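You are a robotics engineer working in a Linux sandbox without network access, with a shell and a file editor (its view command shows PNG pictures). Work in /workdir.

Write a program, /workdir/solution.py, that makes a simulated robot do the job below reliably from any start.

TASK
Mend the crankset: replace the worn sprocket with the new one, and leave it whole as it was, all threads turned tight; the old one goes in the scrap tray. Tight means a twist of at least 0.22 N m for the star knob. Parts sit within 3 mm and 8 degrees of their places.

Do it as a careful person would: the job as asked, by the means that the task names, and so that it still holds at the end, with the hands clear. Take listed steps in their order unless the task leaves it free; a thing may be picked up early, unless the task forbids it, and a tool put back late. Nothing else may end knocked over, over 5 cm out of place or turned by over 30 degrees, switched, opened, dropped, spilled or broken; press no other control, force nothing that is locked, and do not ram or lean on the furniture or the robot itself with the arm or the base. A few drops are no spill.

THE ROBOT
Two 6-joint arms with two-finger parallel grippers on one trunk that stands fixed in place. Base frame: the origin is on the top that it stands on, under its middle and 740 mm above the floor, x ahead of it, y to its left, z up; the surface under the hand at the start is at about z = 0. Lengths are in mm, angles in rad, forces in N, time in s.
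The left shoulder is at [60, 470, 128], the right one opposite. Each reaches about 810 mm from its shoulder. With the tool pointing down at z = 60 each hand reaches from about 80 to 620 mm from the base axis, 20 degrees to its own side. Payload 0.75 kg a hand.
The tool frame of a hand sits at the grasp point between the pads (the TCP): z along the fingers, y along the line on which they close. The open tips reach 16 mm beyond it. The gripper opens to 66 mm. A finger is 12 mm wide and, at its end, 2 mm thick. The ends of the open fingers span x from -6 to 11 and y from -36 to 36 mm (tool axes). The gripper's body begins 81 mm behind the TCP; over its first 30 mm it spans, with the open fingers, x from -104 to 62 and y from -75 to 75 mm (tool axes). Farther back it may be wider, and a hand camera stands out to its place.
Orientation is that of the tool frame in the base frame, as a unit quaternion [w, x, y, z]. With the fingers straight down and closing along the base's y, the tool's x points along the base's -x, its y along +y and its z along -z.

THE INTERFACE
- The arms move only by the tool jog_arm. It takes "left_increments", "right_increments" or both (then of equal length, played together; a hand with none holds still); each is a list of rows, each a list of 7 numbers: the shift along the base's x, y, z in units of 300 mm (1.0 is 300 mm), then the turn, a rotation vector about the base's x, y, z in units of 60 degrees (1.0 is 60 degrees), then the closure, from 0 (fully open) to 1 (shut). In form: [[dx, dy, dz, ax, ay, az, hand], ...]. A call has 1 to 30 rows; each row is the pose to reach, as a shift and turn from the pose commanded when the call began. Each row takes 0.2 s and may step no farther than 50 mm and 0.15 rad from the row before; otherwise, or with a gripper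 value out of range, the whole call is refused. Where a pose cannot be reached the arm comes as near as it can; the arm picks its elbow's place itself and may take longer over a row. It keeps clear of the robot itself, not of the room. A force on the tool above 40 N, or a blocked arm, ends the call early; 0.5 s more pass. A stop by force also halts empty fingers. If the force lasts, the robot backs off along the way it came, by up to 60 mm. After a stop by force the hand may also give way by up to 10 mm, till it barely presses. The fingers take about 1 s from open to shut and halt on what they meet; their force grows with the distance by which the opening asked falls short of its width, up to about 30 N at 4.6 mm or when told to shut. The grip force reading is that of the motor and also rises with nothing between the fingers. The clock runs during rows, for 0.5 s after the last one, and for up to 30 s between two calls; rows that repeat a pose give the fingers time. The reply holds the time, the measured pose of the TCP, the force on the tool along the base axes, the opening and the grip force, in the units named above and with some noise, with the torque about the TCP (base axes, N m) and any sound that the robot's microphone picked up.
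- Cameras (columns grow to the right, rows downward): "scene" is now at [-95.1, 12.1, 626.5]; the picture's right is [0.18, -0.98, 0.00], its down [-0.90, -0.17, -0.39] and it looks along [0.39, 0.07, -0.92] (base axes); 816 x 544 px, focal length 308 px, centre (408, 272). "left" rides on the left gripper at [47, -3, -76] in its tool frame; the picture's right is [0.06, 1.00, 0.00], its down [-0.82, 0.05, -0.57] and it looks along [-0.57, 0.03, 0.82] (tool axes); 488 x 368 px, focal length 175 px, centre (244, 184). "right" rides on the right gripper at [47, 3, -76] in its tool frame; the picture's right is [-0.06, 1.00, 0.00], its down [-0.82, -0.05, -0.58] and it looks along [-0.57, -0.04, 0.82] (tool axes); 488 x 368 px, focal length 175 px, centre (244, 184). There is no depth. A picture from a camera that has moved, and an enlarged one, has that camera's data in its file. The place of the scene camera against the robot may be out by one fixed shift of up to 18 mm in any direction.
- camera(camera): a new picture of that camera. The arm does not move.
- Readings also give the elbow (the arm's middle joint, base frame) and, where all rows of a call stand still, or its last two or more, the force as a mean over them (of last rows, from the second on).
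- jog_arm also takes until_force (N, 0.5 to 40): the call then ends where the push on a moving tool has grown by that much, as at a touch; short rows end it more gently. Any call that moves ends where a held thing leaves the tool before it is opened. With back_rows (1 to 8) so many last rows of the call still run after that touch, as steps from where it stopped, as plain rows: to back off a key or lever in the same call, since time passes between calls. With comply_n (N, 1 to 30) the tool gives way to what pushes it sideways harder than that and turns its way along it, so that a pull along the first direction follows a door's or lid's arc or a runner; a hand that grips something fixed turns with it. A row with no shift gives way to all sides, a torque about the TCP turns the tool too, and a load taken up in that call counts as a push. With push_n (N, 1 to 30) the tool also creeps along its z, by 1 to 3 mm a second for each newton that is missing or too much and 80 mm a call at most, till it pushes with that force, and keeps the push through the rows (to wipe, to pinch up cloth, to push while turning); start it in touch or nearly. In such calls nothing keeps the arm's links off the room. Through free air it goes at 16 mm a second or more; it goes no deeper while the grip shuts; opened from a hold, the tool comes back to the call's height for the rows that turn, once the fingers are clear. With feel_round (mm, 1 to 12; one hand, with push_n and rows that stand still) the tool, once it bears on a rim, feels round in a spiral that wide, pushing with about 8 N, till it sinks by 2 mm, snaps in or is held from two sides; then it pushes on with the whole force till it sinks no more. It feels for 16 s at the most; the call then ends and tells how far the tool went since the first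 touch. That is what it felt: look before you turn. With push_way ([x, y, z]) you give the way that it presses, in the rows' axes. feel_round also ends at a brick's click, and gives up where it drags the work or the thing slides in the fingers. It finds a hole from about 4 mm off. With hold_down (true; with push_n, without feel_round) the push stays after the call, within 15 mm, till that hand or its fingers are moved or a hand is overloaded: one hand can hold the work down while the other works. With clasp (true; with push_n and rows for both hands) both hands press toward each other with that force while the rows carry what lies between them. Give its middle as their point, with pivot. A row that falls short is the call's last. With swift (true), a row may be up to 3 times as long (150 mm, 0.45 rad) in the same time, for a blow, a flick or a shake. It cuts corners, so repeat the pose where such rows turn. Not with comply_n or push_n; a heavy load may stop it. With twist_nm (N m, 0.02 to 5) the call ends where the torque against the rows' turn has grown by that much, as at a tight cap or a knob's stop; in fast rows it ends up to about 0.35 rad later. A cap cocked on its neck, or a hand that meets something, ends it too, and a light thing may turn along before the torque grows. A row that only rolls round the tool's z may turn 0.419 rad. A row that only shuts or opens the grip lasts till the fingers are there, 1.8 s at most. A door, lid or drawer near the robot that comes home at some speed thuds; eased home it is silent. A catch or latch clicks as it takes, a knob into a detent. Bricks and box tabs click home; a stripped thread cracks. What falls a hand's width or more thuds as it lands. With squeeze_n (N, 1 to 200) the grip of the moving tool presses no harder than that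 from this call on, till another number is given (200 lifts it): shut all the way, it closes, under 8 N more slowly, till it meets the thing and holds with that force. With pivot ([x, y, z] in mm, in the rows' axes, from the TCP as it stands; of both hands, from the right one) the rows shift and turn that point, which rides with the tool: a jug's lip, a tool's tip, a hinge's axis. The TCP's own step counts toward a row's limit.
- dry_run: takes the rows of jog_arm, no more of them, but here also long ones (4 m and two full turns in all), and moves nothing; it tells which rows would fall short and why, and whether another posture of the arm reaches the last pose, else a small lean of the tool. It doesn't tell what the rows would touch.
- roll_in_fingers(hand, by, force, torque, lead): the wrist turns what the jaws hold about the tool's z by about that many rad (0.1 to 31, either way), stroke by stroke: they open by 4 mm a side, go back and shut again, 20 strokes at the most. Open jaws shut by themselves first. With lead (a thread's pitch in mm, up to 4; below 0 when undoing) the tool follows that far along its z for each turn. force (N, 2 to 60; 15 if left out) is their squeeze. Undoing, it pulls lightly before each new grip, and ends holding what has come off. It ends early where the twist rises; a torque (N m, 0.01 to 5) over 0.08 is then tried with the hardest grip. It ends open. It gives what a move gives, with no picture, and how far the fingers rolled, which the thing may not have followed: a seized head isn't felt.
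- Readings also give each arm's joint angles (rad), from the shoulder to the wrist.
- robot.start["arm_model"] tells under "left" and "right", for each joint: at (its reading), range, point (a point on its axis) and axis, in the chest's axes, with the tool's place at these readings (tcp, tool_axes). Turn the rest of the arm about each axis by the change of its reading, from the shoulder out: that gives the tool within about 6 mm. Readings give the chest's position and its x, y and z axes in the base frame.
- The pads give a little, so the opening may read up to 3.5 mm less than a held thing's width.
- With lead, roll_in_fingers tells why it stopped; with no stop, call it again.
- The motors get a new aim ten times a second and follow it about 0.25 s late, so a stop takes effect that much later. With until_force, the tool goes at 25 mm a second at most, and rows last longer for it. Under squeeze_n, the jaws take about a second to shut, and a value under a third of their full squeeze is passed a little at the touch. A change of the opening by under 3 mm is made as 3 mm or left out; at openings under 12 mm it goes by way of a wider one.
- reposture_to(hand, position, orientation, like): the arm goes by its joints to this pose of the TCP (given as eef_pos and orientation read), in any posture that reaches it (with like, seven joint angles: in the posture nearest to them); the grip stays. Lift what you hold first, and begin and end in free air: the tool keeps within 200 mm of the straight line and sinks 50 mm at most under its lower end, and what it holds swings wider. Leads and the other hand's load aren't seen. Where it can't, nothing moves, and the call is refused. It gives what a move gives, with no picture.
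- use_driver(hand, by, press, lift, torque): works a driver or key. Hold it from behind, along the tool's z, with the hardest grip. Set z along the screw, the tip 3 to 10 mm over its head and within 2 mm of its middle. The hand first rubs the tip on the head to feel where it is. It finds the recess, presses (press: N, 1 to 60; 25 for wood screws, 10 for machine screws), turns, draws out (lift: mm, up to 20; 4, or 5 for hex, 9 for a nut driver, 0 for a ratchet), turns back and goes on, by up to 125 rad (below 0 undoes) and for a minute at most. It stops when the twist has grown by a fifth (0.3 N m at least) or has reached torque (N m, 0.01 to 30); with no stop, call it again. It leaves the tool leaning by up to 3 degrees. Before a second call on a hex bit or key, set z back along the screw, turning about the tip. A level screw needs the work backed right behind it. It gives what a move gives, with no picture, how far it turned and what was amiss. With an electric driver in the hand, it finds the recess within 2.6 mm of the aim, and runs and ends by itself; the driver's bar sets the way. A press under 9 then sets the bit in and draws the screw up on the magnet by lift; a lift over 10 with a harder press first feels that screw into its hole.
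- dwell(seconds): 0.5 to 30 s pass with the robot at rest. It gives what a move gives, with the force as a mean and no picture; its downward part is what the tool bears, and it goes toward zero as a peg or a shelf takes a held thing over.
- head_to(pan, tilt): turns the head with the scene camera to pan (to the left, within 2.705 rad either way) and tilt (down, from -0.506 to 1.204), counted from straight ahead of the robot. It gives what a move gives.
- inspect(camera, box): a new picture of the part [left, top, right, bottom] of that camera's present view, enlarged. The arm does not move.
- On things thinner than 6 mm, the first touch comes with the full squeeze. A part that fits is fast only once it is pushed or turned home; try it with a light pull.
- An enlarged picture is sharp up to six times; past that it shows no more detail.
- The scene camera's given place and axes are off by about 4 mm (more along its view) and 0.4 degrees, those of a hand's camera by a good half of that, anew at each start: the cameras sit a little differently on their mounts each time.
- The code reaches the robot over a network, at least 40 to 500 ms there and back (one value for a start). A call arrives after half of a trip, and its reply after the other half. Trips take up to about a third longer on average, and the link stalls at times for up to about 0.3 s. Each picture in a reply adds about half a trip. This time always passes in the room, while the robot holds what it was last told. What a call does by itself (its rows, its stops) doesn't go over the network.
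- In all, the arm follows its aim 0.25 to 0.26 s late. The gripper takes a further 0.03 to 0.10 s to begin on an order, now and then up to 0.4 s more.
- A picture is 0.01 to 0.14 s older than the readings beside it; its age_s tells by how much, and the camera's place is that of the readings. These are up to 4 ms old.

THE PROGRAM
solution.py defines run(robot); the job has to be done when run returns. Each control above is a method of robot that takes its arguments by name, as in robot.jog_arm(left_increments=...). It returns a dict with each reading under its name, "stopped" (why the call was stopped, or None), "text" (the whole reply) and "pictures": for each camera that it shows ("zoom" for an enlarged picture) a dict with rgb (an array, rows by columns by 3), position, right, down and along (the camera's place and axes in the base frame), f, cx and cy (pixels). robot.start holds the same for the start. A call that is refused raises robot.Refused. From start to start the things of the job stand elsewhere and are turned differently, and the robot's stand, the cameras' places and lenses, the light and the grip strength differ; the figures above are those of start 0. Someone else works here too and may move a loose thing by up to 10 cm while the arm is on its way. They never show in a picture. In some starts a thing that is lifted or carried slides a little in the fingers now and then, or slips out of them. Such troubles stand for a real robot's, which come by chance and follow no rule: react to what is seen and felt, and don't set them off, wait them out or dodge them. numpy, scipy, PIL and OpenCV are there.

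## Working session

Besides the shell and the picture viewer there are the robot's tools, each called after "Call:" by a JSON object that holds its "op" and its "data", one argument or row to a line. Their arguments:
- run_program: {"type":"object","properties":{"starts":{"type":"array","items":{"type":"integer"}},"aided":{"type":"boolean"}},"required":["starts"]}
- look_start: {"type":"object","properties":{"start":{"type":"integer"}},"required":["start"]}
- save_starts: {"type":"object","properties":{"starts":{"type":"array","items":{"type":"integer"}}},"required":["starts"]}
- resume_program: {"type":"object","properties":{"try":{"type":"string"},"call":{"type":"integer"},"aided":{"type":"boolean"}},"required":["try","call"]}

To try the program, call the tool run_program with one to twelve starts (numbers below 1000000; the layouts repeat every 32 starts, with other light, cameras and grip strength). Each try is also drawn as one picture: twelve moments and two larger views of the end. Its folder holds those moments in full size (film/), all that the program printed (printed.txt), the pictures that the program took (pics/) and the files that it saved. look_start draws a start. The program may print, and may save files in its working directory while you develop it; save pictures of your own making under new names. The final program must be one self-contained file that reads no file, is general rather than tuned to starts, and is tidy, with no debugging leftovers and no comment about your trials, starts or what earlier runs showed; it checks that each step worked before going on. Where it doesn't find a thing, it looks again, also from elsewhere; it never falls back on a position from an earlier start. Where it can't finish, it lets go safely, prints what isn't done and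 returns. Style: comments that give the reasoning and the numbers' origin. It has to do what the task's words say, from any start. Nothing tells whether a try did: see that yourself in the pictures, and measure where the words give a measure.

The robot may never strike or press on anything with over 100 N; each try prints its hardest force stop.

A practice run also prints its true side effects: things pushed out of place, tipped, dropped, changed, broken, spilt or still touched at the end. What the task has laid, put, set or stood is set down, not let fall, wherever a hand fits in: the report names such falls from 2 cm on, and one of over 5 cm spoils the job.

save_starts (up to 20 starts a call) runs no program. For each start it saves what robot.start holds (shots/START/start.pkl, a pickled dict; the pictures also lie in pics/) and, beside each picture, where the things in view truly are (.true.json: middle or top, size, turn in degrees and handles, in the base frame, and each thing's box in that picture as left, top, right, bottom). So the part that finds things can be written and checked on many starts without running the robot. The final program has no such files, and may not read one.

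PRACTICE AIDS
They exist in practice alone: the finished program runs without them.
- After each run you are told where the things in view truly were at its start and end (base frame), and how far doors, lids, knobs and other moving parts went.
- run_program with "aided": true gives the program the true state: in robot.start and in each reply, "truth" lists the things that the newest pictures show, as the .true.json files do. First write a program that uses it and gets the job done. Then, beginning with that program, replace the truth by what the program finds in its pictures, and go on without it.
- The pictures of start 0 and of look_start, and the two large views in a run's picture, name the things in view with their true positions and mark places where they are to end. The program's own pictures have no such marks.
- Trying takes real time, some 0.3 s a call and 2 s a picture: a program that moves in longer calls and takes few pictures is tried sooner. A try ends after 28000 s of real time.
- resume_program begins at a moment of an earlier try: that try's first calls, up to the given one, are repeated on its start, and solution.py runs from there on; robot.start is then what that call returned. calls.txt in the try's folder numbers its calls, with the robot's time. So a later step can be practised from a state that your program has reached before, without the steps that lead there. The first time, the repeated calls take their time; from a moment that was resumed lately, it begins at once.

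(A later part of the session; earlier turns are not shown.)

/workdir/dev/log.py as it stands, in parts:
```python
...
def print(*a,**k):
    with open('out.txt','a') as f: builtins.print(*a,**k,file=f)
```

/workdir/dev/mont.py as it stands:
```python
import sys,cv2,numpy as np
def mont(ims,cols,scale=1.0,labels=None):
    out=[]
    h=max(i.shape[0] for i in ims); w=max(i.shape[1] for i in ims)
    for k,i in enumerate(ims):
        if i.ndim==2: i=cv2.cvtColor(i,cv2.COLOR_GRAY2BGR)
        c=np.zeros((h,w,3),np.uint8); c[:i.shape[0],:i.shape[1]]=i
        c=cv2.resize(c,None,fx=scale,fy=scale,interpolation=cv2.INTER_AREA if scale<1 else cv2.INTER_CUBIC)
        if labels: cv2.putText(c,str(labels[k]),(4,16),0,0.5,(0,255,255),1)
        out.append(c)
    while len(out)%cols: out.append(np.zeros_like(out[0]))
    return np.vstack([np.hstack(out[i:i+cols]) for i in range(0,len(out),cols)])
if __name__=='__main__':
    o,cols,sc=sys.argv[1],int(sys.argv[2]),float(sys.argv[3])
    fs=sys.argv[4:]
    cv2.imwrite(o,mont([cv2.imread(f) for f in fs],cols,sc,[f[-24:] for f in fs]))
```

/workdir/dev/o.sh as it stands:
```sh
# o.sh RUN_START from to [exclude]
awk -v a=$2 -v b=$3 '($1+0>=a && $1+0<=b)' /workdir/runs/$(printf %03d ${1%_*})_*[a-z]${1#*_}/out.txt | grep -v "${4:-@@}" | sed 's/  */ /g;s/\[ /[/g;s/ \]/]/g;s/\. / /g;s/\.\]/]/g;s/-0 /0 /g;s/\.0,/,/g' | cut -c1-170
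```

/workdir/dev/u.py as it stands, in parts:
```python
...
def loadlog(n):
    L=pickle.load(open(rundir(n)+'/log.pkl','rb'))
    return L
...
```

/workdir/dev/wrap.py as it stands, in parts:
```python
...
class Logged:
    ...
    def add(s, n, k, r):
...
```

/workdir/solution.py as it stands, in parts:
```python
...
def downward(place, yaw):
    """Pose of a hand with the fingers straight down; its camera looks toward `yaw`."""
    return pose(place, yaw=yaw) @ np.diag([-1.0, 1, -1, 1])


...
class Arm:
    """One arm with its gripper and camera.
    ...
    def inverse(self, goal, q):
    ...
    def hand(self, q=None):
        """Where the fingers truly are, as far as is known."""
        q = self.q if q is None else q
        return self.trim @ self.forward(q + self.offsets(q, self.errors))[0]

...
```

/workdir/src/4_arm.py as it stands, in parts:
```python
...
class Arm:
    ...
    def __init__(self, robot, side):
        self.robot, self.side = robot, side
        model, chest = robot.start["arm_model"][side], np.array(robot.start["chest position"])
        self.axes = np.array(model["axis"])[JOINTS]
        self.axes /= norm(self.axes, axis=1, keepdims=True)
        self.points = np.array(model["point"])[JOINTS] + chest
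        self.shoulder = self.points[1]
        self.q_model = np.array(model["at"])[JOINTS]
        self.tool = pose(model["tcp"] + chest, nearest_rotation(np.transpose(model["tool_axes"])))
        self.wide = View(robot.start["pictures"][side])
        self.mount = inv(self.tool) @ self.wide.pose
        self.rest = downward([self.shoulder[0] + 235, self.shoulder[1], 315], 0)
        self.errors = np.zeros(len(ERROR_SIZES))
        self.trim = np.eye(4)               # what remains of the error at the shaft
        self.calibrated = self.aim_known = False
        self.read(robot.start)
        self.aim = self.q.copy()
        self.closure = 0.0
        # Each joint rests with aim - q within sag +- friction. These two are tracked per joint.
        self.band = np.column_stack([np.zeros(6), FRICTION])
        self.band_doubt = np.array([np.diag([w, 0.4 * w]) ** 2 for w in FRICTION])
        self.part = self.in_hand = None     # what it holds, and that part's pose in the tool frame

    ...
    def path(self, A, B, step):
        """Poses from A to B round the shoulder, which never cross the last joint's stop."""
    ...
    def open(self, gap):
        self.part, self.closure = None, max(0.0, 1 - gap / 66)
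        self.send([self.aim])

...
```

```bash
cd /workdir && bash dev/o.sh 11_1 505 600 | cut -c1-200; cat runs/011_start1/printed.txt | tail -30; ls runs/011_start1; python3 - <<'E'
import sys; sys.path.insert(0,'dev')
from u import *
L=loadlog('11_1')
for i,e in enumerate(L):
    for t in e[2].get('truth') or []:
        if 'tray' in t['name']: print(i,e[0],e[2].get('time_s'),t.get('centre'),t.get('yaw'))
print(L[0][2]['truth'])
E
```

```text
505 lower 2.5 [0.2 -0.6 4.6 -0.1 0.1 -0.1] [-1 9 0]
506 lower 2.5 [0.2 -1.1 4.1 -0.5 0.1 -0.2] [0 -2 5]
510 locate worn sprocket [120.1 67.7 0.2] [-0.2 0 0.2 0.4 -1.2 0.1] 0.71 T[118, 68, 11.0],-91,0
510 travel [295 470 315] 82.0 z 315.0 2 12 12
513 grasp room 48.0
514 travel [120 68 140] -1.0 z 326.0 2 12 12
520 aim [0.8 -11.6 0] [[-1.8 -30.2 -0.6 -1.6 -11.9 1.3]
522 seat [2.7 -2.8 3.5] 1.0
523 sighting 0.97
523 calib [0.1 0.3 0.1 -2.6 -0.4 0.9] [2.7 -2.8 3.5] [124.8 70.5 0.3] 179.6 rms 0.04
525 sighting 0.98
525 calib [0 0.4 -0.2 -3 0.7 0.3] [2.4 -2.9 3.6] [126.3 66.3 0.5] -179.9 rms 2.9
527 sighting 0.92
527 calib [0.6 0.8 0 -3 0.1 3.7] [1.6 -2.9 3.8] [121.6 69.5 1] 177.3 rms 2.31
529 sighting 0.89
529 calib [0.4 1 -0.1 -3 0.2 3] [1.2 -2.9 3.9] [122.7 70 0.9] 178.0 rms 2.23
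529 grasp room 52.0
529 travel [122 70 73] -2.0 z 89.0 2 12 12
531 locate worn sprocket [122.8 70.2 0.6] [0.1 0.2 -0.3 -0.1 -0.5 0] 0.82 T[118, 68, 11.0],-91,0
534 reach 2 [-0.4 0.7 -2.2 -0.1 -0.2 0.2] [1 4 2]
540 reach 5 [-0.5 0.3 -0.8 0.2 0.1 -0.3] [2 11 -2]
541 shut worn sprocket 31.3 [1 10 1]
543 grip worn sprocket [0.2 -0.5 -1.5 0.1 2 0.1] [-1.3 -0.3 23.3] 0.84 31.3 T[118, 66, 28.0],-91,1
543 travel [69 -163 72] -2.0 z 72.0 3 12 12
548 reach 1 [0.1 -1.5 -0.1 -0.6 0.1 -0.4] [0 -2 -2]
549 lower 2.5 [0.3 0.9 10.5 0.2 -0.3 0.1] [0 2 2]
550 lower 2.5 [-0.5 0.6 8.1 -0.1 0.2 0.1] [-1 0 1]
551 lower 2.5 [0.9 0.8 6.4 0.1 -0.3 -0.2] [1 1 1]
552 lower 2.5 [-0.5 0.2 3.2 -0.1 0.2 -0.2] [0 2 1]
553 lower 2.5 [-0.5 0.5 2.8 0.1 -0.1 -0.1] [0 -2 7]
557 locate worn sprocket [69.7 -163.3 1.2] [-0.6 -0.1 -2.8 0 0.2 2.9] 0.88 T[68, -165, 15.0],-88,0
557 travel [295 -470 315] -91.0 z 315.0 2 12 12
calls 561 time 1012.5 cpu 21
calls.txt
film
film.png
log.pkl
out.txt
pics
printed.txt
solution.py
0 start 0.0 None 90.0
1 head_to 1.3 None 90.0
2 camera None None 90.0
3 inspect None None 90.0
4 camera None None 90.0
5 inspect None None 90.0
6 jog_arm 5.2 None 90.0
7 jog_arm 11.3 None 90.0
8 jog_arm 13.1 None 90.0
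9 jog_arm 19.4 None 90.0
10 jog_arm 21.7 None 90.0
11 jog_arm 28.1 None 90.0
12 jog_arm 31.0 None 90.0
13 inspect None None 90.0
14 inspect None None 90.0
15 jog_arm 34.5 None 90.0
15 jog_arm 34.5 [70.0, -160.0, 16.0] 90.0
16 inspect None None 90.0
16 inspect None [70.0, -160.0, 16.0] 90.0
17 jog_arm 38.9 None 90.0
18 inspect None None 90.0
19 jog_arm 42.0 None 90.0
19 jog_arm 42.0 [70.0, -160.0, 16.0] 90.0
20 inspect None None 90.0
20 inspect None [70.0, -160.0, 16.0] 90.0
21 inspect None None 90.0
21 inspect None [70.0, -160.0, 16.0] 90.0
22 jog_arm 49.7 None 90.0
23 camera None None 90.0
24 jog_arm 54.5 None 90.0
25 jog_arm 58.7 None 90.0
25 jog_arm 58.7 [70.0, -160.0, 16.0] 90.0
26 jog_arm 60.2 None 90.0
26 jog_arm 60.2 [70.0, -160.0, 16.0] 90.0
27 jog_arm 61.5 None 90.0
27 jog_arm 61.5 [70.0, -160.0, 16.0] 90.0
28 jog_arm 63.7 None 90.0
28 jog_arm 63.7 [70.0, -160.0, 16.0] 90.0
29 jog_arm 65.0 None 90.0
29 jog_arm 65.0 [70.0, -160.0, 16.0] 90.0
30 jog_arm 66.4 None 90.0
30 jog_arm 66.4 [70.0, -160.0, 16.0] 90.0
31 jog_arm 67.7 None 90.0
31 jog_arm 67.7 [70.0, -160.0, 16.0] 90.0
32 jog_arm 70.0 None 90.0
32 jog_arm 70.0 [70.0, -160.0, 16.0] 90.0
33 jog_arm 72.0 None 90.0
33 jog_arm 72.0 [70.0, -160.0, 16.0] 90.0
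34 jog_arm 74.2 None 90.0
34 jog_arm 74.2 [70.0, -160.0, 16.0] 90.0
35 jog_arm 76.0 None 90.0
35 jog_arm 76.0 [70.0, -160.0, 16.0] 90.0
36 jog_arm 78.3 None 90.0
36 jog_arm 78.3 [70.0, -160.0, 16.0] 90.0
37 jog_arm 80.7 None 90.0
37 jog_arm 80.7 [70.0, -160.0, 16.0] 90.0
38 jog_arm 82.8 None 90.0
38 jog_arm 82.8 [70.0, -160.0, 16.0] 90.0
39 jog_arm 84.7 None 90.0
39 jog_arm 84.7 [70.0, -160.0, 16.0] 90.0
40 jog_arm 87.0 None 90.0
40 jog_arm 87.0 [70.0, -160.0, 16.0] 90.0
41 jog_arm 89.4 None 90.0
41 jog_arm 89.4 [70.0, -160.0, 16.0] 90.0
42 jog_arm 91.5 None 90.0
42 jog_arm 91.5 [70.0, -160.0, 16.0] 90.0
43 jog_arm 92.9 None 90.0
43 jog_arm 92.9 [70.0, -160.0, 16.0] 90.0
44 jog_arm 94.2 None 90.0
44 jog_arm 94.2 [70.0, -160.0, 16.0] 90.0
45 jog_arm 96.5 None 90.0
45 jog_arm 96.5 [70.0, -160.0, 16.0] 90.0
46 jog_arm 98.3 None 90.0
46 jog_arm 98.3 [70.0, -160.0, 16.0] 90.0
47 jog_arm 100.4 None 90.0
47 jog_arm 100.4 [70.0, -160.0, 16.0] 90.0
48 jog_arm 102.3 None 90.0
48 jog_arm 102.3 [70.0, -160.0, 16.0] 90.0
49 jog_arm 104.6 None 90.0
49 jog_arm 104.6 [70.0, -160.0, 16.0] 90.0
50 jog_arm 106.2 None 90.0
50 jog_arm 106.2 [70.0, -160.0, 16.0] 90.0
51 jog_arm 108.3 None 90.0
51 jog_arm 108.3 [70.0, -160.0, 16.0] 90.0
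52 jog_arm 110.2 None 90.0
52 jog_arm 110.2 [70.0, -160.0, 16.0] 90.0
53 jog_arm 112.5 None 90.0
53 jog_arm 112.5 [70.0, -160.0, 16.0] 90.0
54 jog_arm 113.7 None 90.0
54 jog_arm 113.7 [70.0, -160.0, 16.0] 90.0
55 jog_arm 115.8 None 90.0
55 jog_arm 115.8 [70.0, -160.0, 16.0] 90.0
56 jog_arm 117.2 None 90.0
56 jog_arm 117.2 [70.0, -160.0, 16.0] 90.0
57 jog_arm 119.0 None 90.0
57 jog_arm 119.0 [70.0, -160.0, 16.0] 90.0
58 jog_arm 121.3 None 90.0
58 jog_arm 121.3 [70.0, -160.0, 16.0] 90.0
59 jog_arm 122.5 None 90.0
59 jog_arm 122.5 [70.0, -160.0, 16.0] 90.0
60 jog_arm 124.6 None 90.0
60 jog_arm 124.6 [70.0, -160.0, 16.0] 90.0
61 jog_arm 126.7 None 90.0
61 jog_arm 126.7 [70.0, -160.0, 16.0] 90.0
62 jog_arm 129.0 None 90.0
62 jog_arm 129.0 [70.0, -160.0, 16.0] 90.0
63 jog_arm 130.1 None 90.0
63 jog_arm 130.1 [70.0, -160.0, 16.0] 90.0
64 jog_arm 132.3 None 90.0
64 jog_arm 132.3 [70.0, -160.0, 16.0] 90.0
65 jog_arm 134.1 None 90.0
65 jog_arm 134.1 [70.0, -160.0, 16.0] 90.0
66 jog_arm 136.4 None 90.0
66 jog_arm 136.4 [70.0, -160.0, 16.0] 90.0
67 jog_arm 138.0 None 90.0
67 jog_arm 138.0 [70.0, -160.0, 16.0] 90.0
68 jog_arm 140.2 None 90.0
68 jog_arm 140.2 [70.0, -160.0, 16.0] 90.0
69 jog_arm 141.5 None 90.0
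69 jog_arm 141.5 [70.0, -160.0, 16.0] 90.0
70 jog_arm 143.1 None 90.0
70 jog_arm 143.1 [70.0, -160.0, 16.0] 90.0
71 jog_arm 145.4 None 90.0
71 jog_arm 145.4 [70.0, -160.0, 16.0] 90.0
72 jog_arm 147.3 None 90.0
72 jog_arm 147.3 [70.0, -160.0, 16.0] 90.0
73 jog_arm 149.5 None 90.0
73 jog_arm 149.5 [70.0, -160.0, 16.0] 90.0
74 jog_arm 150.8 None 90.0
74 jog_arm 150.8 [70.0, -160.0, 16.0] 90.0
75 jog_arm 153.1 None 90.0
75 jog_arm 153.1 [70.0, -160.0, 16.0] 90.0
76 jog_arm 154.7 None 90.0
76 jog_arm 154.7 [70.0, -160.0, 16.0] 90.0
77 jog_arm 156.8 None 90.0
77 jog_arm 156.8 [70.0, -160.0, 16.0] 90.0
78 jog_arm 158.4 None 90.0
78 jog_arm 158.4 [70.0, -160.0, 16.0] 90.0
79 jog_arm 160.7 None 90.0
79 jog_arm 160.7 [70.0, -160.0, 16.0] 90.0
80 jog_arm 161.8 None 90.0
80 jog_arm 161.8 [70.0, -160.0, 16.0] 90.0
81 jog_arm 164.0 None 90.0
81 jog_arm 164.0 [70.0, -160.0, 16.0] 90.0
82 jog_arm 165.3 None 90.0
82 jog_arm 165.3 [70.0, -160.0, 16.0] 90.0
83 jog_arm 166.8 None 90.0
83 jog_arm 166.8 [70.0, -160.0, 16.0] 90.0
84 jog_arm 169.2 None 90.0
84 jog_arm 169.2 [70.0, -160.0, 16.0] 90.0
85 jog_arm 171.3 None 90.0
85 jog_arm 171.3 [70.0, -160.0, 16.0] 90.0
86 jog_arm 173.5 None 90.0
86 jog_arm 173.5 [70.0, -160.0, 16.0] 90.0
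87 jog_arm 175.3 None 90.0
87 jog_arm 175.3 [70.0, -160.0, 16.0] 90.0
88 jog_arm 177.7 None 90.0
88 jog_arm 177.7 [70.0, -160.0, 16.0] 90.0
89 jog_arm 179.6 None 90.0
89 jog_arm 179.6 [70.0, -160.0, 16.0] 90.0
90 jog_arm 181.8 None 90.0
90 jog_arm 181.8 [70.0, -160.0, 16.0] 90.0
91 jog_arm 183.6 None 90.0
91 jog_arm 183.6 [70.0, -160.0, 16.0] 90.0
92 jog_arm 185.9 None 90.0
92 jog_arm 185.9 [70.0, -160.0, 16.0] 90.0
93 jog_arm 187.5 None 90.0
93 jog_arm 187.5 [70.0, -160.0, 16.0] 90.0
94 jog_arm 188.4 None 90.0
94 jog_arm 188.4 [70.0, -160.0, 16.0] 90.0
95 jog_arm 189.6 None 90.0
95 jog_arm 189.6 [70.0, -160.0, 16.0] 90.0
96 jog_arm 191.7 None 90.0
96 jog_arm 191.7 [70.0, -160.0, 16.0] 90.0
97 jog_arm 193.0 None 90.0
97 jog_arm 193.0 [70.0, -160.0, 16.0] 90.0
98 jog_arm 194.4 None 90.0
98 jog_arm 194.4 [70.0, -160.0, 16.0] 90.0
99 jog_arm 195.7 None 90.0
99 jog_arm 195.7 [70.0, -160.0, 16.0] 90.0
100 jog_arm 197.0 None 90.0
100 jog_arm 197.0 [70.0, -160.0, 16.0] 90.0
101 jog_arm 198.4 None 90.0
101 jog_arm 198.4 [70.0, -160.0, 16.0] 90.0
102 jog_arm 200.7 None 90.0
102 jog_arm 200.7 [70.0, -160.0, 16.0] 90.0
103 jog_arm 202.2 None 90.0
103 jog_arm 202.2 [70.0, -160.0, 16.0] 90.0
104 jog_arm 203.1 None 90.0
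104 jog_arm 203.1 [70.0, -160.0, 16.0] 90.0
105 jog_arm 204.7 None 90.0
105 jog_arm 204.7 [70.0, -160.0, 16.0] 90.0
106 jog_arm 206.8 None 90.0
106 jog_arm 206.8 [70.0, -160.0, 16.0] 90.0
107 jog_arm 208.3 None 90.0
107 jog_arm 208.3 [70.0, -160.0, 16.0] 90.0
108 jog_arm 210.7 None 90.0
108 jog_arm 210.7 [70.0, -160.0, 16.0] 90.0
109 jog_arm 212.2 None 90.0
109 jog_arm 212.2 [70.0, -160.0, 16.0] 90.0
110 jog_arm 213.2 None 90.0
110 jog_arm 213.2 [70.0, -160.0, 16.0] 90.0
111 jog_arm 214.7 None 90.0
111 jog_arm 214.7 [70.0, -160.0, 16.0] 90.0
112 jog_arm 216.8 None 90.0
112 jog_arm 216.8 [70.0, -160.0, 16.0] 90.0
113 jog_arm 218.2 None 90.0
113 jog_arm 218.2 [70.0, -160.0, 16.0] 90.0
114 jog_arm 220.5 None 90.0
114 jog_arm 220.5 [70.0, -160.0, 16.0] 90.0
115 jog_arm 222.0 None 90.0
115 jog_arm 222.0 [70.0, -160.0, 16.0] 90.0
116 jog_arm 223.0 None 90.0
116 jog_arm 223.0 [70.0, -160.0, 16.0] 90.0
117 jog_arm 224.7 None 90.0
117 jog_arm 224.7 [70.0, -160.0, 16.0] 90.0
118 jog_arm 226.8 None 90.0
118 jog_arm 226.8 [70.0, -160.0, 16.0] 90.0
119 jog_arm 228.1 None 90.0
119 jog_arm 228.1 [70.0, -160.0, 16.0] 90.0
120 jog_arm 229.5 None 90.0
120 jog_arm 229.5 [70.0, -160.0, 16.0] 90.0
121 jog_arm 231.8 None 90.0
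121 jog_arm 231.8 [70.0, -160.0, 16.0] 90.0
122 jog_arm 233.3 None 90.0
122 jog_arm 233.3 [70.0, -160.0, 16.0] 90.0
123 jog_arm 234.5 None 90.0
123 jog_arm 234.5 [70.0, -160.0, 16.0] 90.0
124 jog_arm 236.4 None 90.0
124 jog_arm 236.4 [70.0, -160.0, 16.0] 90.0
125 inspect None None 90.0
125 inspect None [70.0, -160.0, 16.0] 90.0
126 jog_arm 240.9 None 90.0
126 jog_arm 240.9 [70.0, -160.0, 16.0] 90.0
127 jog_arm 242.6 None 90.0
127 jog_arm 242.6 [70.0, -160.0, 16.0] 90.0
128 jog_arm 243.9 None 90.0
128 jog_arm 243.9 [70.0, -160.0, 16.0] 90.0
129 jog_arm 245.3 None 90.0
129 jog_arm 245.3 [70.0, -160.0, 16.0] 90.0
130 jog_arm 246.6 None 90.0
130 jog_arm 246.6 [70.0, -160.0, 16.0] 90.0
131 jog_arm 247.9 None 90.0
131 jog_arm 247.9 [70.0, -160.0, 16.0] 90.0
132 jog_arm 249.3 None 90.0
132 jog_arm 249.3 [70.0, -160.0, 16.0] 90.0
133 jog_arm 250.7 None 90.0
133 jog_arm 250.7 [70.0, -160.0, 16.0] 90.0
134 jog_arm 252.2 None 90.0
134 jog_arm 252.2 [70.0, -160.0, 16.0] 90.0
135 jog_arm 254.3 None 90.0
135 jog_arm 254.3 [70.0, -160.0, 16.0] 90.0
136 inspect None None 90.0
136 inspect None [70.0, -160.0, 16.0] 90.0
137 jog_arm 260.0 None 90.0
138 jog_arm 265.0 None 90.0
139 camera None None 90.0
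140 jog_arm 269.7 None 90.0
141 jog_arm 273.7 None 90.0
141 jog_arm 273.7 [70.0, -160.0, 16.0] 90.0
142 inspect None None 90.0
142 inspect None [70.0, -160.0, 16.0] 90.0
143 jog_arm 275.8 None 90.0
143 jog_arm 275.8 [70.0, -160.0, 16.0] 90.0
144 jog_arm 277.1 None 90.0
144 jog_arm 277.1 [70.0, -160.0, 16.0] 90.0
145 jog_arm 279.3 None 90.0
145 jog_arm 279.3 [70.0, -160.0, 16.0] 90.0
146 jog_arm 280.6 None 90.0
146 jog_arm 280.6 [70.0, -160.0, 16.0] 90.0
147 jog_arm 281.9 None 90.0
147 jog_arm 281.9 [70.0, -160.0, 16.0] 90.0
148 jog_arm 283.3 None 90.0
148 jog_arm 283.3 [70.0, -160.0, 16.0] 90.0
149 jog_arm 284.8 None 90.0
149 jog_arm 284.8 [70.0, -160.0, 16.0] 90.0
150 jog_arm 288.0 None 90.0
150 jog_arm 288.0 [70.0, -160.0, 16.0] 90.0
151 inspect None None 90.0
151 inspect None [70.0, -160.0, 16.0] 90.0
152 jog_arm 292.5 None 90.0
152 jog_arm 292.5 [70.0, -160.0, 16.0] 90.0
153 jog_arm 294.0 None 90.0
153 jog_arm 294.0 [70.0, -160.0, 16.0] 90.0
154 jog_arm 295.4 None 90.0
154 jog_arm 295.4 [70.0, -160.0, 16.0] 90.0
155 jog_arm 296.7 None 90.0
155 jog_arm 296.7 [70.0, -160.0, 16.0] 90.0
156 jog_arm 298.0 None 90.0
156 jog_arm 298.0 [70.0, -160.0, 16.0] 90.0
157 jog_arm 299.4 None 90.0
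157 jog_arm 299.4 [70.0, -160.0, 16.0] 90.0
158 jog_arm 300.7 None 90.0
158 jog_arm 300.7 [70.0, -160.0, 16.0] 90.0
159 jog_arm 302.1 None 90.0
159 jog_arm 302.1 [70.0, -160.0, 16.0] 90.0
160 jog_arm 304.2 None 90.0
160 jog_arm 304.2 [70.0, -160.0, 16.0] 90.0
161 jog_arm 306.4 None 90.0
161 jog_arm 306.4 [70.0, -160.0, 16.0] 90.0
162 inspect None None 90.0
162 inspect None [70.0, -160.0, 16.0] 90.0
163 jog_arm 311.2 None 90.0
164 jog_arm 315.1 None 90.0
165 camera None None 90.0
166 jog_arm 322.3 None 90.0
166 jog_arm 322.3 [70.0, -160.0, 16.0] 90.0
167 inspect None None 90.0
167 inspect None [70.0, -160.0, 16.0] 90.0
168 jog_arm 324.8 None 90.0
168 jog_arm 324.8 [70.0, -160.0, 16.0] 90.0
169 jog_arm 326.1 None 90.0
169 jog_arm 326.1 [70.0, -160.0, 16.0] 90.0
170 jog_arm 327.5 None 90.0
170 jog_arm 327.5 [70.0, -160.0, 16.0] 90.0
171 jog_arm 329.6 None 90.0
171 jog_arm 329.6 [70.0, -160.0, 16.0] 90.0
172 jog_arm 330.9 None 90.0
172 jog_arm 330.9 [70.0, -160.0, 16.0] 90.0
173 jog_arm 332.5 None 90.0
173 jog_arm 332.5 [70.0, -160.0, 16.0] 90.0
174 jog_arm 336.7 None 90.0
174 jog_arm 336.7 [70.0, -160.0, 16.0] 90.0
175 inspect None None 90.0
175 inspect None [70.0, -160.0, 16.0] 90.0
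176 jog_arm 341.4 None 90.0
177 jog_arm 343.2 None 90.0
178 jog_arm 344.5 None 90.0
179 jog_arm 345.9 None 90.0
180 jog_arm 347.2 None 90.0
181 jog_arm 348.6 None 90.0
182 jog_arm 349.9 None 90.0
183 jog_arm 351.2 None 90.0
184 jog_arm 353.2 None 90.0
185 jog_arm 355.4 None 90.0
186 inspect None None 90.0
187 jog_arm 361.4 None 90.0
188 camera None None 90.0
189 jog_arm 368.9 None 90.0
189 jog_arm 368.9 [70.0, -160.0, 16.0] 90.0
190 inspect None None 90.0
190 inspect None [70.0, -160.0, 16.0] 90.0
191 jog_arm 371.8 None 90.0
191 jog_arm 371.8 [70.0, -160.0, 16.0] 90.0
192 jog_arm 373.2 None 90.0
192 jog_arm 373.2 [70.0, -160.0, 16.0] 90.0
193 jog_arm 375.3 None 90.0
193 jog_arm 375.3 [70.0, -160.0, 16.0] 90.0
194 jog_arm 376.6 None 90.0
194 jog_arm 376.6 [70.0, -160.0, 16.0] 90.0
195 jog_arm 378.2 None 90.0
195 jog_arm 378.2 [70.0, -160.0, 16.0] 90.0
196 jog_arm 383.4 None 90.0
196 jog_arm 383.4 [70.0, -160.0, 16.0] 90.0
197 inspect None None 90.0
197 inspect None [70.0, -160.0, 16.0] 90.0
198 jog_arm 387.9 None 90.0
199 jog_arm 389.7 None 90.0
200 jog_arm 391.0 None 90.0
201 jog_arm 392.4 None 90.0
202 jog_arm 393.7 None 90.0
203 jog_arm 395.0 None 90.0
204 jog_arm 396.3 None 90.0
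205 jog_arm 398.3 None 90.0
206 jog_arm 400.4 None 90.0
207 inspect None None 90.0
208 jog_arm 405.0 None 90.0
208 jog_arm 405.0 [70.0, -160.0, 16.0] 90.0
209 jog_arm 408.7 None 90.0
209 jog_arm 408.7 [70.0, -160.0, 16.0] 90.0
210 inspect None None 90.0
210 inspect None [70.0, -160.0, 16.0] 90.0
211 jog_arm 410.9 None 90.0
211 jog_arm 410.9 [70.0, -160.0, 16.0] 90.0
212 jog_arm 412.2 None 90.0
212 jog_arm 412.2 [70.0, -160.0, 16.0] 90.0
213 jog_arm 413.6 None 90.0
213 jog_arm 413.6 [70.0, -160.0, 16.0] 90.0
214 jog_arm 414.9 None 90.0
214 jog_arm 414.9 [70.0, -160.0, 16.0] 90.0
215 jog_arm 416.9 None 90.0
215 jog_arm 416.9 [70.0, -160.0, 16.0] 90.0
216 jog_arm 418.2 None 90.0
216 jog_arm 418.2 [70.0, -160.0, 16.0] 90.0
217 jog_arm 420.1 None 90.0
217 jog_arm 420.1 [70.0, -160.0, 16.0] 90.0
218 jog_arm 422.3 None 90.0
< truncated lines 429-682 >
....2 None 90.0
349 jog_arm 619.2 [70.0, -160.0, 16.0] 90.0
350 jog_arm 620.5 None 90.0
350 jog_arm 620.5 [70.0, -160.0, 16.0] 90.0
351 jog_arm 621.8 None 90.0
351 jog_arm 621.8 [70.0, -160.0, 16.0] 90.0
352 jog_arm 626.4 None 90.0
352 jog_arm 626.4 [70.0, -160.0, 16.0] 90.0
353 jog_arm 627.9 None 90.0
353 jog_arm 627.9 [70.0, -160.0, 16.0] 90.0
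354 jog_arm 628.9 None 90.0
354 jog_arm 628.9 [70.0, -160.0, 16.0] 90.0
355 jog_arm 630.4 None 90.0
355 jog_arm 630.4 [70.0, -160.0, 16.0] 90.0
356 jog_arm 632.6 None 90.0
356 jog_arm 632.6 [70.0, -160.0, 16.0] 90.0
357 jog_arm 633.9 None 90.0
357 jog_arm 633.9 [70.0, -160.0, 16.0] 90.0
358 jog_arm 635.2 None 90.0
358 jog_arm 635.2 [70.0, -160.0, 16.0] 90.0
359 jog_arm 636.6 None 90.0
359 jog_arm 636.6 [70.0, -160.0, 16.0] 90.0
360 jog_arm 637.9 None 90.0
360 jog_arm 637.9 [70.0, -160.0, 16.0] 90.0
361 jog_arm 640.2 None 90.0
361 jog_arm 640.2 [70.0, -160.0, 16.0] 90.0
362 jog_arm 641.8 None 90.0
362 jog_arm 641.8 [70.0, -160.0, 16.0] 90.0
363 jog_arm 643.9 None 90.0
363 jog_arm 643.9 [70.0, -160.0, 16.0] 90.0
364 jog_arm 646.1 None 90.0
364 jog_arm 646.1 [70.0, -160.0, 16.0] 90.0
365 jog_arm 648.5 None 90.0
365 jog_arm 648.5 [70.0, -160.0, 16.0] 90.0
366 jog_arm 650.0 None 90.0
366 jog_arm 650.0 [70.0, -160.0, 16.0] 90.0
367 jog_arm 652.2 None 90.0
367 jog_arm 652.2 [70.0, -160.0, 16.0] 90.0
368 jog_arm 653.5 None 90.0
368 jog_arm 653.5 [70.0, -160.0, 16.0] 90.0
369 jog_arm 655.8 None 90.0
369 jog_arm 655.8 [70.0, -160.0, 16.0] 90.0
370 jog_arm 657.4 None 90.0
370 jog_arm 657.4 [70.0, -160.0, 16.0] 90.0
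371 jog_arm 659.5 None 90.0
371 jog_arm 659.5 [70.0, -160.0, 16.0] 90.0
372 jog_arm 660.9 None 90.0
372 jog_arm 660.9 [70.0, -160.0, 16.0] 90.0
373 jog_arm 662.2 None 90.0
373 jog_arm 662.2 [70.0, -160.0, 16.0] 90.0
374 jog_arm 663.5 None 90.0
374 jog_arm 663.5 [70.0, -160.0, 16.0] 90.0
375 jog_arm 664.9 None 90.0
375 jog_arm 664.9 [70.0, -160.0, 16.0] 90.0
376 jog_arm 667.2 None 90.0
376 jog_arm 667.2 [70.0, -160.0, 16.0] 90.0
377 jog_arm 669.1 None 90.0
377 jog_arm 669.1 [70.0, -160.0, 16.0] 90.0
378 jog_arm 671.3 None 90.0
378 jog_arm 671.3 [70.0, -160.0, 16.0] 90.0
379 jog_arm 672.6 None 90.0
379 jog_arm 672.6 [70.0, -160.0, 16.0] 90.0
380 jog_arm 674.9 None 90.0
380 jog_arm 674.9 [70.0, -160.0, 16.0] 90.0
381 jog_arm 676.5 None 90.0
381 jog_arm 676.5 [70.0, -160.0, 16.0] 90.0
382 jog_arm 678.6 None 90.0
382 jog_arm 678.6 [70.0, -160.0, 16.0] 90.0
383 jog_arm 680.0 None 90.0
383 jog_arm 680.0 [70.0, -160.0, 16.0] 90.0
384 jog_arm 682.3 None 90.0
384 jog_arm 682.3 [70.0, -160.0, 16.0] 90.0
385 jog_arm 683.8 None 90.0
385 jog_arm 683.8 [70.0, -160.0, 16.0] 90.0
386 jog_arm 686.0 None 90.0
386 jog_arm 686.0 [70.0, -160.0, 16.0] 90.0
387 jog_arm 687.3 None 90.0
387 jog_arm 687.3 [70.0, -160.0, 16.0] 90.0
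388 jog_arm 688.8 None 90.0
388 jog_arm 688.8 [70.0, -160.0, 16.0] 90.0
389 jog_arm 691.2 None 90.0
389 jog_arm 691.2 [70.0, -160.0, 16.0] 90.0
390 jog_arm 692.3 None 90.0
390 jog_arm 692.3 [70.0, -160.0, 16.0] 90.0
391 jog_arm 694.5 None 90.0
391 jog_arm 694.5 [70.0, -160.0, 16.0] 90.0
392 jog_arm 696.0 None 90.0
392 jog_arm 696.0 [70.0, -160.0, 16.0] 90.0
393 jog_arm 698.4 None 90.0
393 jog_arm 698.4 [70.0, -160.0, 16.0] 90.0
394 jog_arm 700.3 None 90.0
394 jog_arm 700.3 [70.0, -160.0, 16.0] 90.0
395 jog_arm 702.5 None 90.0
395 jog_arm 702.5 [70.0, -160.0, 16.0] 90.0
396 jog_arm 704.3 None 90.0
396 jog_arm 704.3 [70.0, -160.0, 16.0] 90.0
397 jog_arm 706.6 None 90.0
397 jog_arm 706.6 [70.0, -160.0, 16.0] 90.0
398 jog_arm 707.8 None 90.0
398 jog_arm 707.8 [70.0, -160.0, 16.0] 90.0
399 jog_arm 709.9 None 90.0
399 jog_arm 709.9 [70.0, -160.0, 16.0] 90.0
400 jog_arm 711.3 None 90.0
400 jog_arm 711.3 [70.0, -160.0, 16.0] 90.0
401 jog_arm 712.6 None 90.0
401 jog_arm 712.6 [70.0, -160.0, 16.0] 90.0
402 jog_arm 714.1 None 90.0
402 jog_arm 714.1 [70.0, -160.0, 16.0] 90.0
403 jog_arm 716.5 None 90.0
403 jog_arm 716.5 [70.0, -160.0, 16.0] 90.0
404 jog_arm 718.0 None 90.0
404 jog_arm 718.0 [70.0, -160.0, 16.0] 90.0
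405 jog_arm 720.1 None 90.0
405 jog_arm 720.1 [70.0, -160.0, 16.0] 90.0
406 jog_arm 721.5 None 90.0
406 jog_arm 721.5 [70.0, -160.0, 16.0] 90.0
407 jog_arm 723.8 None 90.0
407 jog_arm 723.8 [70.0, -160.0, 16.0] 90.0
408 jog_arm 725.4 None 90.0
408 jog_arm 725.4 [70.0, -160.0, 16.0] 90.0
409 jog_arm 727.5 None 90.0
409 jog_arm 727.5 [70.0, -160.0, 16.0] 90.0
410 jog_arm 729.0 None 90.0
410 jog_arm 729.0 [70.0, -160.0, 16.0] 90.0
411 jog_arm 731.4 None 90.0
411 jog_arm 731.4 [70.0, -160.0, 16.0] 90.0
412 jog_arm 732.9 None 90.0
412 jog_arm 732.9 [70.0, -160.0, 16.0] 90.0
413 jog_arm 735.0 None 90.0
413 jog_arm 735.0 [70.0, -160.0, 16.0] 90.0
414 jog_arm 736.4 None 90.0
414 jog_arm 736.4 [70.0, -160.0, 16.0] 90.0
415 jog_arm 738.2 None 90.0
415 jog_arm 738.2 [70.0, -160.0, 16.0] 90.0
416 jog_arm 740.5 None 90.0
416 jog_arm 740.5 [70.0, -160.0, 16.0] 90.0
417 jog_arm 741.7 None 90.0
417 jog_arm 741.7 [70.0, -160.0, 16.0] 90.0
418 jog_arm 743.8 None 90.0
418 jog_arm 743.8 [70.0, -160.0, 16.0] 90.0
419 jog_arm 745.3 None 90.0
419 jog_arm 745.3 [70.0, -160.0, 16.0] 90.0
420 jog_arm 747.7 None 90.0
420 jog_arm 747.7 [70.0, -160.0, 16.0] 90.0
421 jog_arm 748.8 None 90.0
421 jog_arm 748.8 [70.0, -160.0, 16.0] 90.0
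422 jog_arm 751.0 None 90.0
422 jog_arm 751.0 [70.0, -160.0, 16.0] 90.0
423 jog_arm 752.8 None 90.0
423 jog_arm 752.8 [70.0, -160.0, 16.0] 90.0
424 jog_arm 754.1 None 90.0
424 jog_arm 754.1 [70.0, -160.0, 16.0] 90.0
425 jog_arm 755.5 None 90.0
425 jog_arm 755.5 [70.0, -160.0, 16.0] 90.0
426 jog_arm 756.8 None 90.0
426 jog_arm 756.8 [70.0, -160.0, 16.0] 90.0
427 jog_arm 758.1 None 90.0
427 jog_arm 758.1 [70.0, -160.0, 16.0] 90.0
428 jog_arm 759.5 None 90.0
428 jog_arm 759.5 [70.0, -160.0, 16.0] 90.0
429 jog_arm 760.8 None 90.0
429 jog_arm 760.8 [70.0, -160.0, 16.0] 90.0
430 jog_arm 762.1 None 90.0
430 jog_arm 762.1 [70.0, -160.0, 16.0] 90.0
431 jog_arm 763.4 None 90.0
431 jog_arm 763.4 [70.0, -160.0, 16.0] 90.0
432 jog_arm 764.8 None 90.0
432 jog_arm 764.8 [70.0, -160.0, 16.0] 90.0
433 jog_arm 766.1 None 90.0
433 jog_arm 766.1 [70.0, -160.0, 16.0] 90.0
434 jog_arm 767.4 None 90.0
434 jog_arm 767.4 [70.0, -160.0, 16.0] 90.0
435 jog_arm 768.8 None 90.0
435 jog_arm 768.8 [70.0, -160.0, 16.0] 90.0
436 jog_arm 770.1 None 90.0
436 jog_arm 770.1 [70.0, -160.0, 16.0] 90.0
437 jog_arm 771.4 None 90.0
437 jog_arm 771.4 [70.0, -160.0, 16.0] 90.0
438 jog_arm 773.0 None 90.0
438 jog_arm 773.0 [70.0, -160.0, 16.0] 90.0
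439 jog_arm 775.1 None 90.0
439 jog_arm 775.1 [70.0, -160.0, 16.0] 90.0
440 jog_arm 776.5 None 90.0
440 jog_arm 776.5 [70.0, -160.0, 16.0] 90.0
441 jog_arm 777.8 None 90.0
441 jog_arm 777.8 [70.0, -160.0, 16.0] 90.0
442 jog_arm 779.2 None 90.0
442 jog_arm 779.2 [70.0, -160.0, 16.0] 90.0
443 jog_arm 780.6 None 90.0
443 jog_arm 780.6 [70.0, -160.0, 16.0] 90.0
444 jog_arm 782.1 None 90.0
444 jog_arm 782.1 [70.0, -160.0, 16.0] 90.0
445 jog_arm 783.5 None 90.0
445 jog_arm 783.5 [70.0, -160.0, 16.0] 90.0
446 jog_arm 784.8 None 90.0
446 jog_arm 784.8 [70.0, -160.0, 16.0] 90.0
447 jog_arm 786.1 None 90.0
447 jog_arm 786.1 [70.0, -160.0, 16.0] 90.0
448 jog_arm 787.5 None 90.0
448 jog_arm 787.5 [70.0, -160.0, 16.0] 90.0
449 jog_arm 788.8 None 90.0
449 jog_arm 788.8 [70.0, -160.0, 16.0] 90.0
450 jog_arm 790.1 None 90.0
450 jog_arm 790.1 [70.0, -160.0, 16.0] 90.0
451 jog_arm 791.5 None 90.0
451 jog_arm 791.5 [70.0, -160.0, 16.0] 90.0
452 jog_arm 792.8 None 90.0
452 jog_arm 792.8 [70.0, -160.0, 16.0] 90.0
453 jog_arm 794.1 None 90.0
453 jog_arm 794.1 [70.0, -160.0, 16.0] 90.0
454 jog_arm 795.5 None 90.0
454 jog_arm 795.5 [70.0, -160.0, 16.0] 90.0
455 jog_arm 796.8 None 90.0
455 jog_arm 796.8 [70.0, -160.0, 16.0] 90.0
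456 jog_arm 798.1 None 90.0
456 jog_arm 798.1 [70.0, -160.0, 16.0] 90.0
457 jog_arm 799.5 None 90.0
457 jog_arm 799.5 [70.0, -160.0, 16.0] 90.0
458 jog_arm 800.8 None 90.0
458 jog_arm 800.8 [70.0, -160.0, 16.0] 90.0
459 jog_arm 802.4 None 90.0
459 jog_arm 802.4 [70.0, -160.0, 16.0] 90.0
460 jog_arm 804.5 None 90.0
460 jog_arm 804.5 [70.0, -160.0, 16.0] 90.0
461 jog_arm 806.0 None 90.0
461 jog_arm 806.0 [70.0, -160.0, 16.0] 90.0
462 jog_arm 807.4 None 90.0
462 jog_arm 807.4 [70.0, -160.0, 16.0] 90.0
463 jog_arm 808.7 None 90.0
463 jog_arm 808.7 [70.0, -160.0, 16.0] 90.0
464 jog_arm 810.1 None 90.0
464 jog_arm 810.1 [70.0, -160.0, 16.0] 90.0
465 jog_arm 811.5 None 90.0
465 jog_arm 811.5 [70.0, -160.0, 16.0] 90.0
466 jog_arm 812.8 None 90.0
466 jog_arm 812.8 [70.0, -160.0, 16.0] 90.0
467 jog_arm 814.1 None 90.0
467 jog_arm 814.1 [70.0, -160.0, 16.0] 90.0
468 jog_arm 815.5 None 90.0
468 jog_arm 815.5 [70.0, -160.0, 16.0] 90.0
469 jog_arm 816.8 None 90.0
469 jog_arm 816.8 [70.0, -160.0, 16.0] 90.0
470 jog_arm 818.1 None 90.0
470 jog_arm 818.1 [70.0, -160.0, 16.0] 90.0
471 jog_arm 819.5 None 90.0
471 jog_arm 819.5 [70.0, -160.0, 16.0] 90.0
472 jog_arm 820.8 None 90.0
472 jog_arm 820.8 [70.0, -160.0, 16.0] 90.0
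473 jog_arm 822.2 None 90.0
473 jog_arm 822.2 [70.0, -160.0, 16.0] 90.0
474 jog_arm 823.5 None 90.0
474 jog_arm 823.5 [70.0, -160.0, 16.0] 90.0
475 jog_arm 824.8 None 90.0
475 jog_arm 824.8 [70.0, -160.0, 16.0] 90.0
476 jog_arm 826.0 None 90.0
476 jog_arm 826.0 [70.0, -160.0, 16.0] 90.0
477 jog_arm 828.1 None 90.0
477 jog_arm 828.1 [70.0, -160.0, 16.0] 90.0
478 jog_arm 829.6 None 90.0
478 jog_arm 829.6 [70.0, -160.0, 16.0] 90.0
479 jog_arm 831.0 None 90.0
479 jog_arm 831.0 [70.0, -160.0, 16.0] 90.0
480 jog_arm 832.3 None 90.0
480 jog_arm 832.3 [70.0, -160.0, 16.0] 90.0
481 jog_arm 833.4 None 90.0
481 jog_arm 833.4 [70.0, -160.0, 16.0] 90.0
482 jog_arm 835.6 None 90.0
482 jog_arm 835.6 [70.0, -160.0, 16.0] 90.0
483 jog_arm 841.8 None 90.0
484 camera None None 90.0
485 jog_arm 847.4 None 90.0
486 jog_arm 852.1 None 90.0
487 jog_arm 856.9 None 90.0
488 inspect None None 90.0
489 jog_arm 859.1 None 90.0
490 jog_arm 860.5 None 90.0
491 jog_arm 861.8 None 90.0
492 jog_arm 864.0 None 90.0
493 jog_arm 865.3 None 90.0
494 jog_arm 866.6 None 90.0
495 jog_arm 868.0 None 90.0
496 jog_arm 869.5 None 90.0
497 jog_arm 871.6 None 90.0
498 inspect None None 90.0
499 jog_arm 878.5 None 90.0
500 jog_arm 884.6 None 90.0
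500 jog_arm 884.6 [70.0, -160.0, 16.0] 90.0
501 jog_arm 886.1 None 90.0
501 jog_arm 886.1 [70.0, -160.0, 16.0] 90.0
502 jog_arm 887.5 None 90.0
502 jog_arm 887.5 [70.0, -160.0, 16.0] 90.0
503 jog_arm 888.8 None 90.0
503 jog_arm 888.8 [70.0, -160.0, 16.0] 90.0
504 jog_arm 890.1 None 90.0
504 jog_arm 890.1 [70.0, -160.0, 16.0] 90.0
505 jog_arm 891.5 None 90.0
505 jog_arm 891.5 [70.0, -160.0, 16.0] 90.0
506 jog_arm 892.8 None 90.0
506 jog_arm 892.8 [70.0, -160.0, 16.0] 90.0
507 jog_arm 894.1 None 90.0
507 jog_arm 894.1 [70.0, -160.0, 16.0] 90.0
508 jog_arm 896.1 None 90.0
508 jog_arm 896.1 [70.0, -160.0, 16.0] 90.0
509 jog_arm 898.2 None 90.0
509 jog_arm 898.2 [70.0, -160.0, 16.0] 90.0
510 inspect None None 90.0
510 inspect None [70.0, -160.0, 16.0] 90.0
511 jog_arm 903.8 None 90.0
512 jog_arm 908.5 None 90.0
513 camera None None 90.0
514 jog_arm 909.9 None 90.0
515 jog_arm 915.7 None 90.0
515 jog_arm 915.7 [70.0, -160.0, 16.0] 90.0
516 jog_arm 921.0 None 90.0
516 jog_arm 921.0 [70.0, -160.0, 16.0] 90.0
517 jog_arm 922.8 None 90.0
517 jog_arm 922.8 [70.0, -160.0, 16.0] 90.0
518 jog_arm 929.1 None 90.0
518 jog_arm 929.1 [70.0, -160.0, 16.0] 90.0
519 jog_arm 931.5 None 90.0
519 jog_arm 931.5 [70.0, -160.0, 16.0] 90.0
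520 jog_arm 937.8 None 90.0
520 jog_arm 937.8 [70.0, -160.0, 16.0] 90.0
521 jog_arm 940.8 None 90.0
521 jog_arm 940.8 [70.0, -160.0, 16.0] 90.0
522 inspect None None 90.0
522 inspect None [70.0, -160.0, 16.0] 90.0
523 inspect None None 90.0
523 inspect None [70.0, -160.0, 16.0] 90.0
524 jog_arm 944.3 None 90.0
524 jog_arm 944.3 [70.0, -160.0, 16.0] 90.0
525 inspect None None 90.0
525 inspect None [70.0, -160.0, 16.0] 90.0
526 jog_arm 948.5 None 90.0
526 jog_arm 948.5 [70.0, -160.0, 16.0] 90.0
527 inspect None None 90.0
527 inspect None [70.0, -160.0, 16.0] 90.0
528 jog_arm 951.8 None 90.0
528 jog_arm 951.8 [70.0, -160.0, 16.0] 90.0
529 inspect None None 90.0
529 inspect None [70.0, -160.0, 16.0] 90.0
530 jog_arm 954.8 None 90.0
530 jog_arm 954.8 [70.0, -160.0, 16.0] 90.0
531 inspect None None 90.0
531 inspect None [70.0, -160.0, 16.0] 90.0
532 jog_arm 957.2 None 90.0
532 jog_arm 957.2 [70.0, -160.0, 16.0] 90.0
533 jog_arm 958.5 None 90.0
533 jog_arm 958.5 [70.0, -160.0, 16.0] 90.0
534 jog_arm 959.9 None 90.0
534 jog_arm 959.9 [70.0, -160.0, 16.0] 90.0
535 jog_arm 962.0 None 90.0
535 jog_arm 962.0 [70.0, -160.0, 16.0] 90.0
536 jog_arm 963.4 None 90.0
536 jog_arm 963.4 [70.0, -160.0, 16.0] 90.0
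537 jog_arm 964.7 None 90.0
537 jog_arm 964.7 [70.0, -160.0, 16.0] 90.0
538 jog_arm 966.0 None 90.0
538 jog_arm 966.0 [70.0, -160.0, 16.0] 90.0
539 jog_arm 967.4 None 90.0
539 jog_arm 967.4 [70.0, -160.0, 16.0] 90.0
540 jog_arm 968.7 None 90.0
540 jog_arm 968.7 [70.0, -160.0, 16.0] 90.0
541 jog_arm 970.2 None 90.0
541 jog_arm 970.2 [70.0, -160.0, 16.0] 90.0
542 jog_arm 972.4 None 90.0
542 jog_arm 972.4 [70.0, -160.0, 16.0] 90.0
543 inspect None None 90.0
543 inspect None [70.0, -160.0, 16.0] 90.0
544 jog_arm 977.9 None 90.0
544 jog_arm 977.9 [70.0, -160.0, 16.0] 90.0
545 jog_arm 982.8 None 90.0
545 jog_arm 982.8 [70.0, -160.0, 16.0] 90.0
546 jog_arm 987.6 None 90.0
546 jog_arm 987.6 [70.0, -160.0, 16.0] 90.0
547 jog_arm 990.3 None 90.0
547 jog_arm 990.3 [70.0, -160.0, 16.0] 90.0
548 jog_arm 991.6 None 90.0
548 jog_arm 991.6 [70.0, -160.0, 16.0] 90.0
549 jog_arm 993.0 None 90.0
549 jog_arm 993.0 [70.0, -160.0, 16.0] 90.0
550 jog_arm 994.3 None 90.0
550 jog_arm 994.3 [70.0, -160.0, 16.0] 90.0
551 jog_arm 995.6 None 90.0
551 jog_arm 995.6 [70.0, -160.0, 16.0] 90.0
552 jog_arm 997.0 None 90.0
552 jog_arm 997.0 [70.0, -160.0, 16.0] 90.0
553 jog_arm 998.3 None 90.0
553 jog_arm 998.3 [70.0, -160.0, 16.0] 90.0
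554 jog_arm 999.6 None 90.0
554 jog_arm 999.6 [70.0, -160.0, 16.0] 90.0
555 jog_arm 1001.2 None 87.0
555 jog_arm 1001.2 [74.0, -139.0, 16.0] 87.0
556 jog_arm 1003.3 None 87.0
556 jog_arm 1003.3 [74.0, -139.0, 16.0] 87.0
557 inspect None None 87.0
557 inspect None [74.0, -139.0, 16.0] 87.0
558 jog_arm 1008.4 None 87.0
558 jog_arm 1008.4 [74.0, -139.0, 16.0] 87.0
559 jog_arm 1012.5 None 87.0
560 camera None None 87.0
[{'name': 'new sprocket', 'centre': [156.0, -9.0, 11.0], 'size': [102.0, 102.0, 21.0], 'yaw': 86.0, 'tilt': 0, 'foot_top_z': [0.0, 21.0]}, {'name': 'shaft spacer', 'centre': [50.0, 240.0, 80.0], 'size': [26.0, 26.0, 18.0], 'yaw': 90.0, 'tilt': 0, 'foot_top_z': [71.0, 89.0]}, {'name': 'crank arm', 'centre': [98.0, 240.0, 122.0], 'size': [124.0, 28.0, 66.0], 'yaw': 0.0, 'tilt': 0, 'foot_top_z': [89.0, 155.0]}, {'name': 'star knob', 'centre': [50.0, 240.0, 119.0], 'size': [42.0, 42.0, 28.0], 'yaw': 90.0, 'tilt': 0, 'foot_top_z': [105.0, 133.0]}, {'name': 'worn sprocket', 'centre': [50.0, 240.0, 61.0], 'size': [102.0, 102.0, 21.0], 'yaw': 90.0, 'tilt': 0, 'foot_top_z': [50.0, 71.0]}, {'name': 'scrap tray', 'top': [70.0, -160.0, 4.0], 'size': [150.0, 140.0], 'yaw': 90.0}]
```

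```bash
cd /workdir && python3 - <<'E'
import sys; sys.path.insert(0,'dev')
from u import *
L=loadlog('11_0')
m=L[0][2]['arm_model']
for s in ('left','right'): print(s,np.array(m[s]['axis']).round(2).tolist(),np.array(m[s]['range']).round(2).tolist())
seen=set()
for r in glob.glob('runs/*/log.pkl'):
    for e in pickle.load(open(r,'rb')):
        s=e[2].get('stopped')
        if s and s[:25] not in seen:
            seen.add(s[:25]); print(r,e[0],repr(s)[:400]); print('   ',[l[:300] for l in e[2]['text'].splitlines() if not l.startswith(('left_','right_','chest','head','time'))][:3])
print(L[20][2].keys()); print(L[24][2]['text'][:300])
E
```

```text
left [[0.0, 0.0, -1.0], [-0.0, 1.0, 0.0], [0.0, 0.0, 0.0], [-0.0, 1.0, 0.0], [-0.95, -0.0, -0.31], [-0.0, 1.0, -0.0], [0.01, 0.0, 1.0]] [[-3.05, 3.05], [-1.82, 1.22], [0.0, 0.0], [0.03, 3.11], [-3.05, 3.05], [-1.83, 2.2], [-3.05, 3.05]]
right [[0.0, 0.0, 1.0], [-0.24, 0.97, 0.0], [0.0, 0.0, 0.0], [-0.24, 0.97, 0.0], [0.92, 0.23, 0.3], [-0.24, 0.97, -0.0], [-0.01, -0.0, -1.0]] [[-3.05, 3.05], [-1.82, 1.22], [0.0, 0.0], [0.03, 3.11], [-3.05, 3.05], [-1.83, 2.2], [-3.05, 3.05]]
runs/011_start8/log.pkl jog_arm 'stopped in row 3 (right hand): the held thing left the tool; the commanded pose is now the measured one'
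    ["right joints allow a turn about the tool's z of: [1.571, -4.538]", 'stopped in row 3 (right hand): the held thing left the tool; the commanded pose is now the measured one']
runs/011_start0/log.pkl jog_arm 'stopped in row 1 (right hand): the held thing left the tool; the commanded pose is now the measured one'
    ["right joints allow a turn about the tool's z of: [2.618, -3.491]", 'stopped in row 1 (right hand): the held thing left the tool; the commanded pose is now the measured one']
dict_keys(['stopped', 'text', '2.45 times; it has an f, cx and cy of its own', 'truth', 'pictures'])
time_s: 54.0
left_eef_pos: [300.5, 470.1, 325.5]
left_orientation: [-0.004, 0.0, 1.0, -0.001]
left_wrist_force: [-0.1, 0.5, -1.2]
left_mean force: [-0.31, 0.55, -0.85]
left_wrist_torque: [-0.05, -0.16, -0.04]
left_finger_gap: 66.0
left_finger_force: 0.0
left_joint angles: [-0.002, -0.337, 0.0, 1.587
```

```bash
cd /workdir && python3 - <<'E'
import sys; sys.path.insert(0,'dev')
from u import *
import importlib.util
spec=importlib.util.spec_from_file_location('s','solution.py'); S=importlib.util.module_from_spec(spec); spec.loader.exec_module(S)
np.set_printoptions(precision=2)
class R: start=pickle.load(open('shots/0/start.pkl','rb'))
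a=S.Arm(R,'left')
for r in (120,150,200,250,300,350,400,450,500,550,580):
    top=min(325,np.sqrt(595**2-r**2)-72); out=[]
    for z in (15,top/2,top):
        q=a.q
        for H in a.path(a.hand(),S.downward([60+r,470,z],0),20): q=a.inverse(H,q)
        out.append(q[[1,2,4]])
    print(r,round(top),*out)
E
```

```text
120 325 [-0.53  2.84  0.83] [-0.82  2.44  1.53] [-0.71  1.83  2.02]
150 325 [-0.4   2.76  0.78] [-0.7   2.38  1.46] [-0.62  1.79  1.97]
200 325 [-0.21  2.6   0.75] [-0.51  2.27  1.38] [-0.47  1.69  1.92]
250 325 [-0.06  2.43  0.77] [-0.33  2.14  1.34] [-0.31  1.57  1.89]
300 325 [0.08 2.25 0.81] [-0.17  1.98  1.33] [-0.15  1.41  1.88]
350 325 [0.21 2.06 0.87] [-0.01  1.8   1.35] [0.02 1.21 1.9 ]
400 325 [0.34 1.85 0.95] [0.15 1.59 1.39] [0.22 0.95 1.97]
450 317 [0.48 1.62 1.04] [0.33 1.36 1.45] [0.47 0.58 2.09]
500 251 [0.63 1.35 1.16] [0.53 1.15 1.46] [0.61 0.58 1.95]
550 155 [0.82 1.   1.32] [0.77 0.89 1.49] [0.8  0.57 1.77]
580 61 [0.98 0.7  1.46] [0.97 0.67 1.51] [0.96 0.57 1.61]
```

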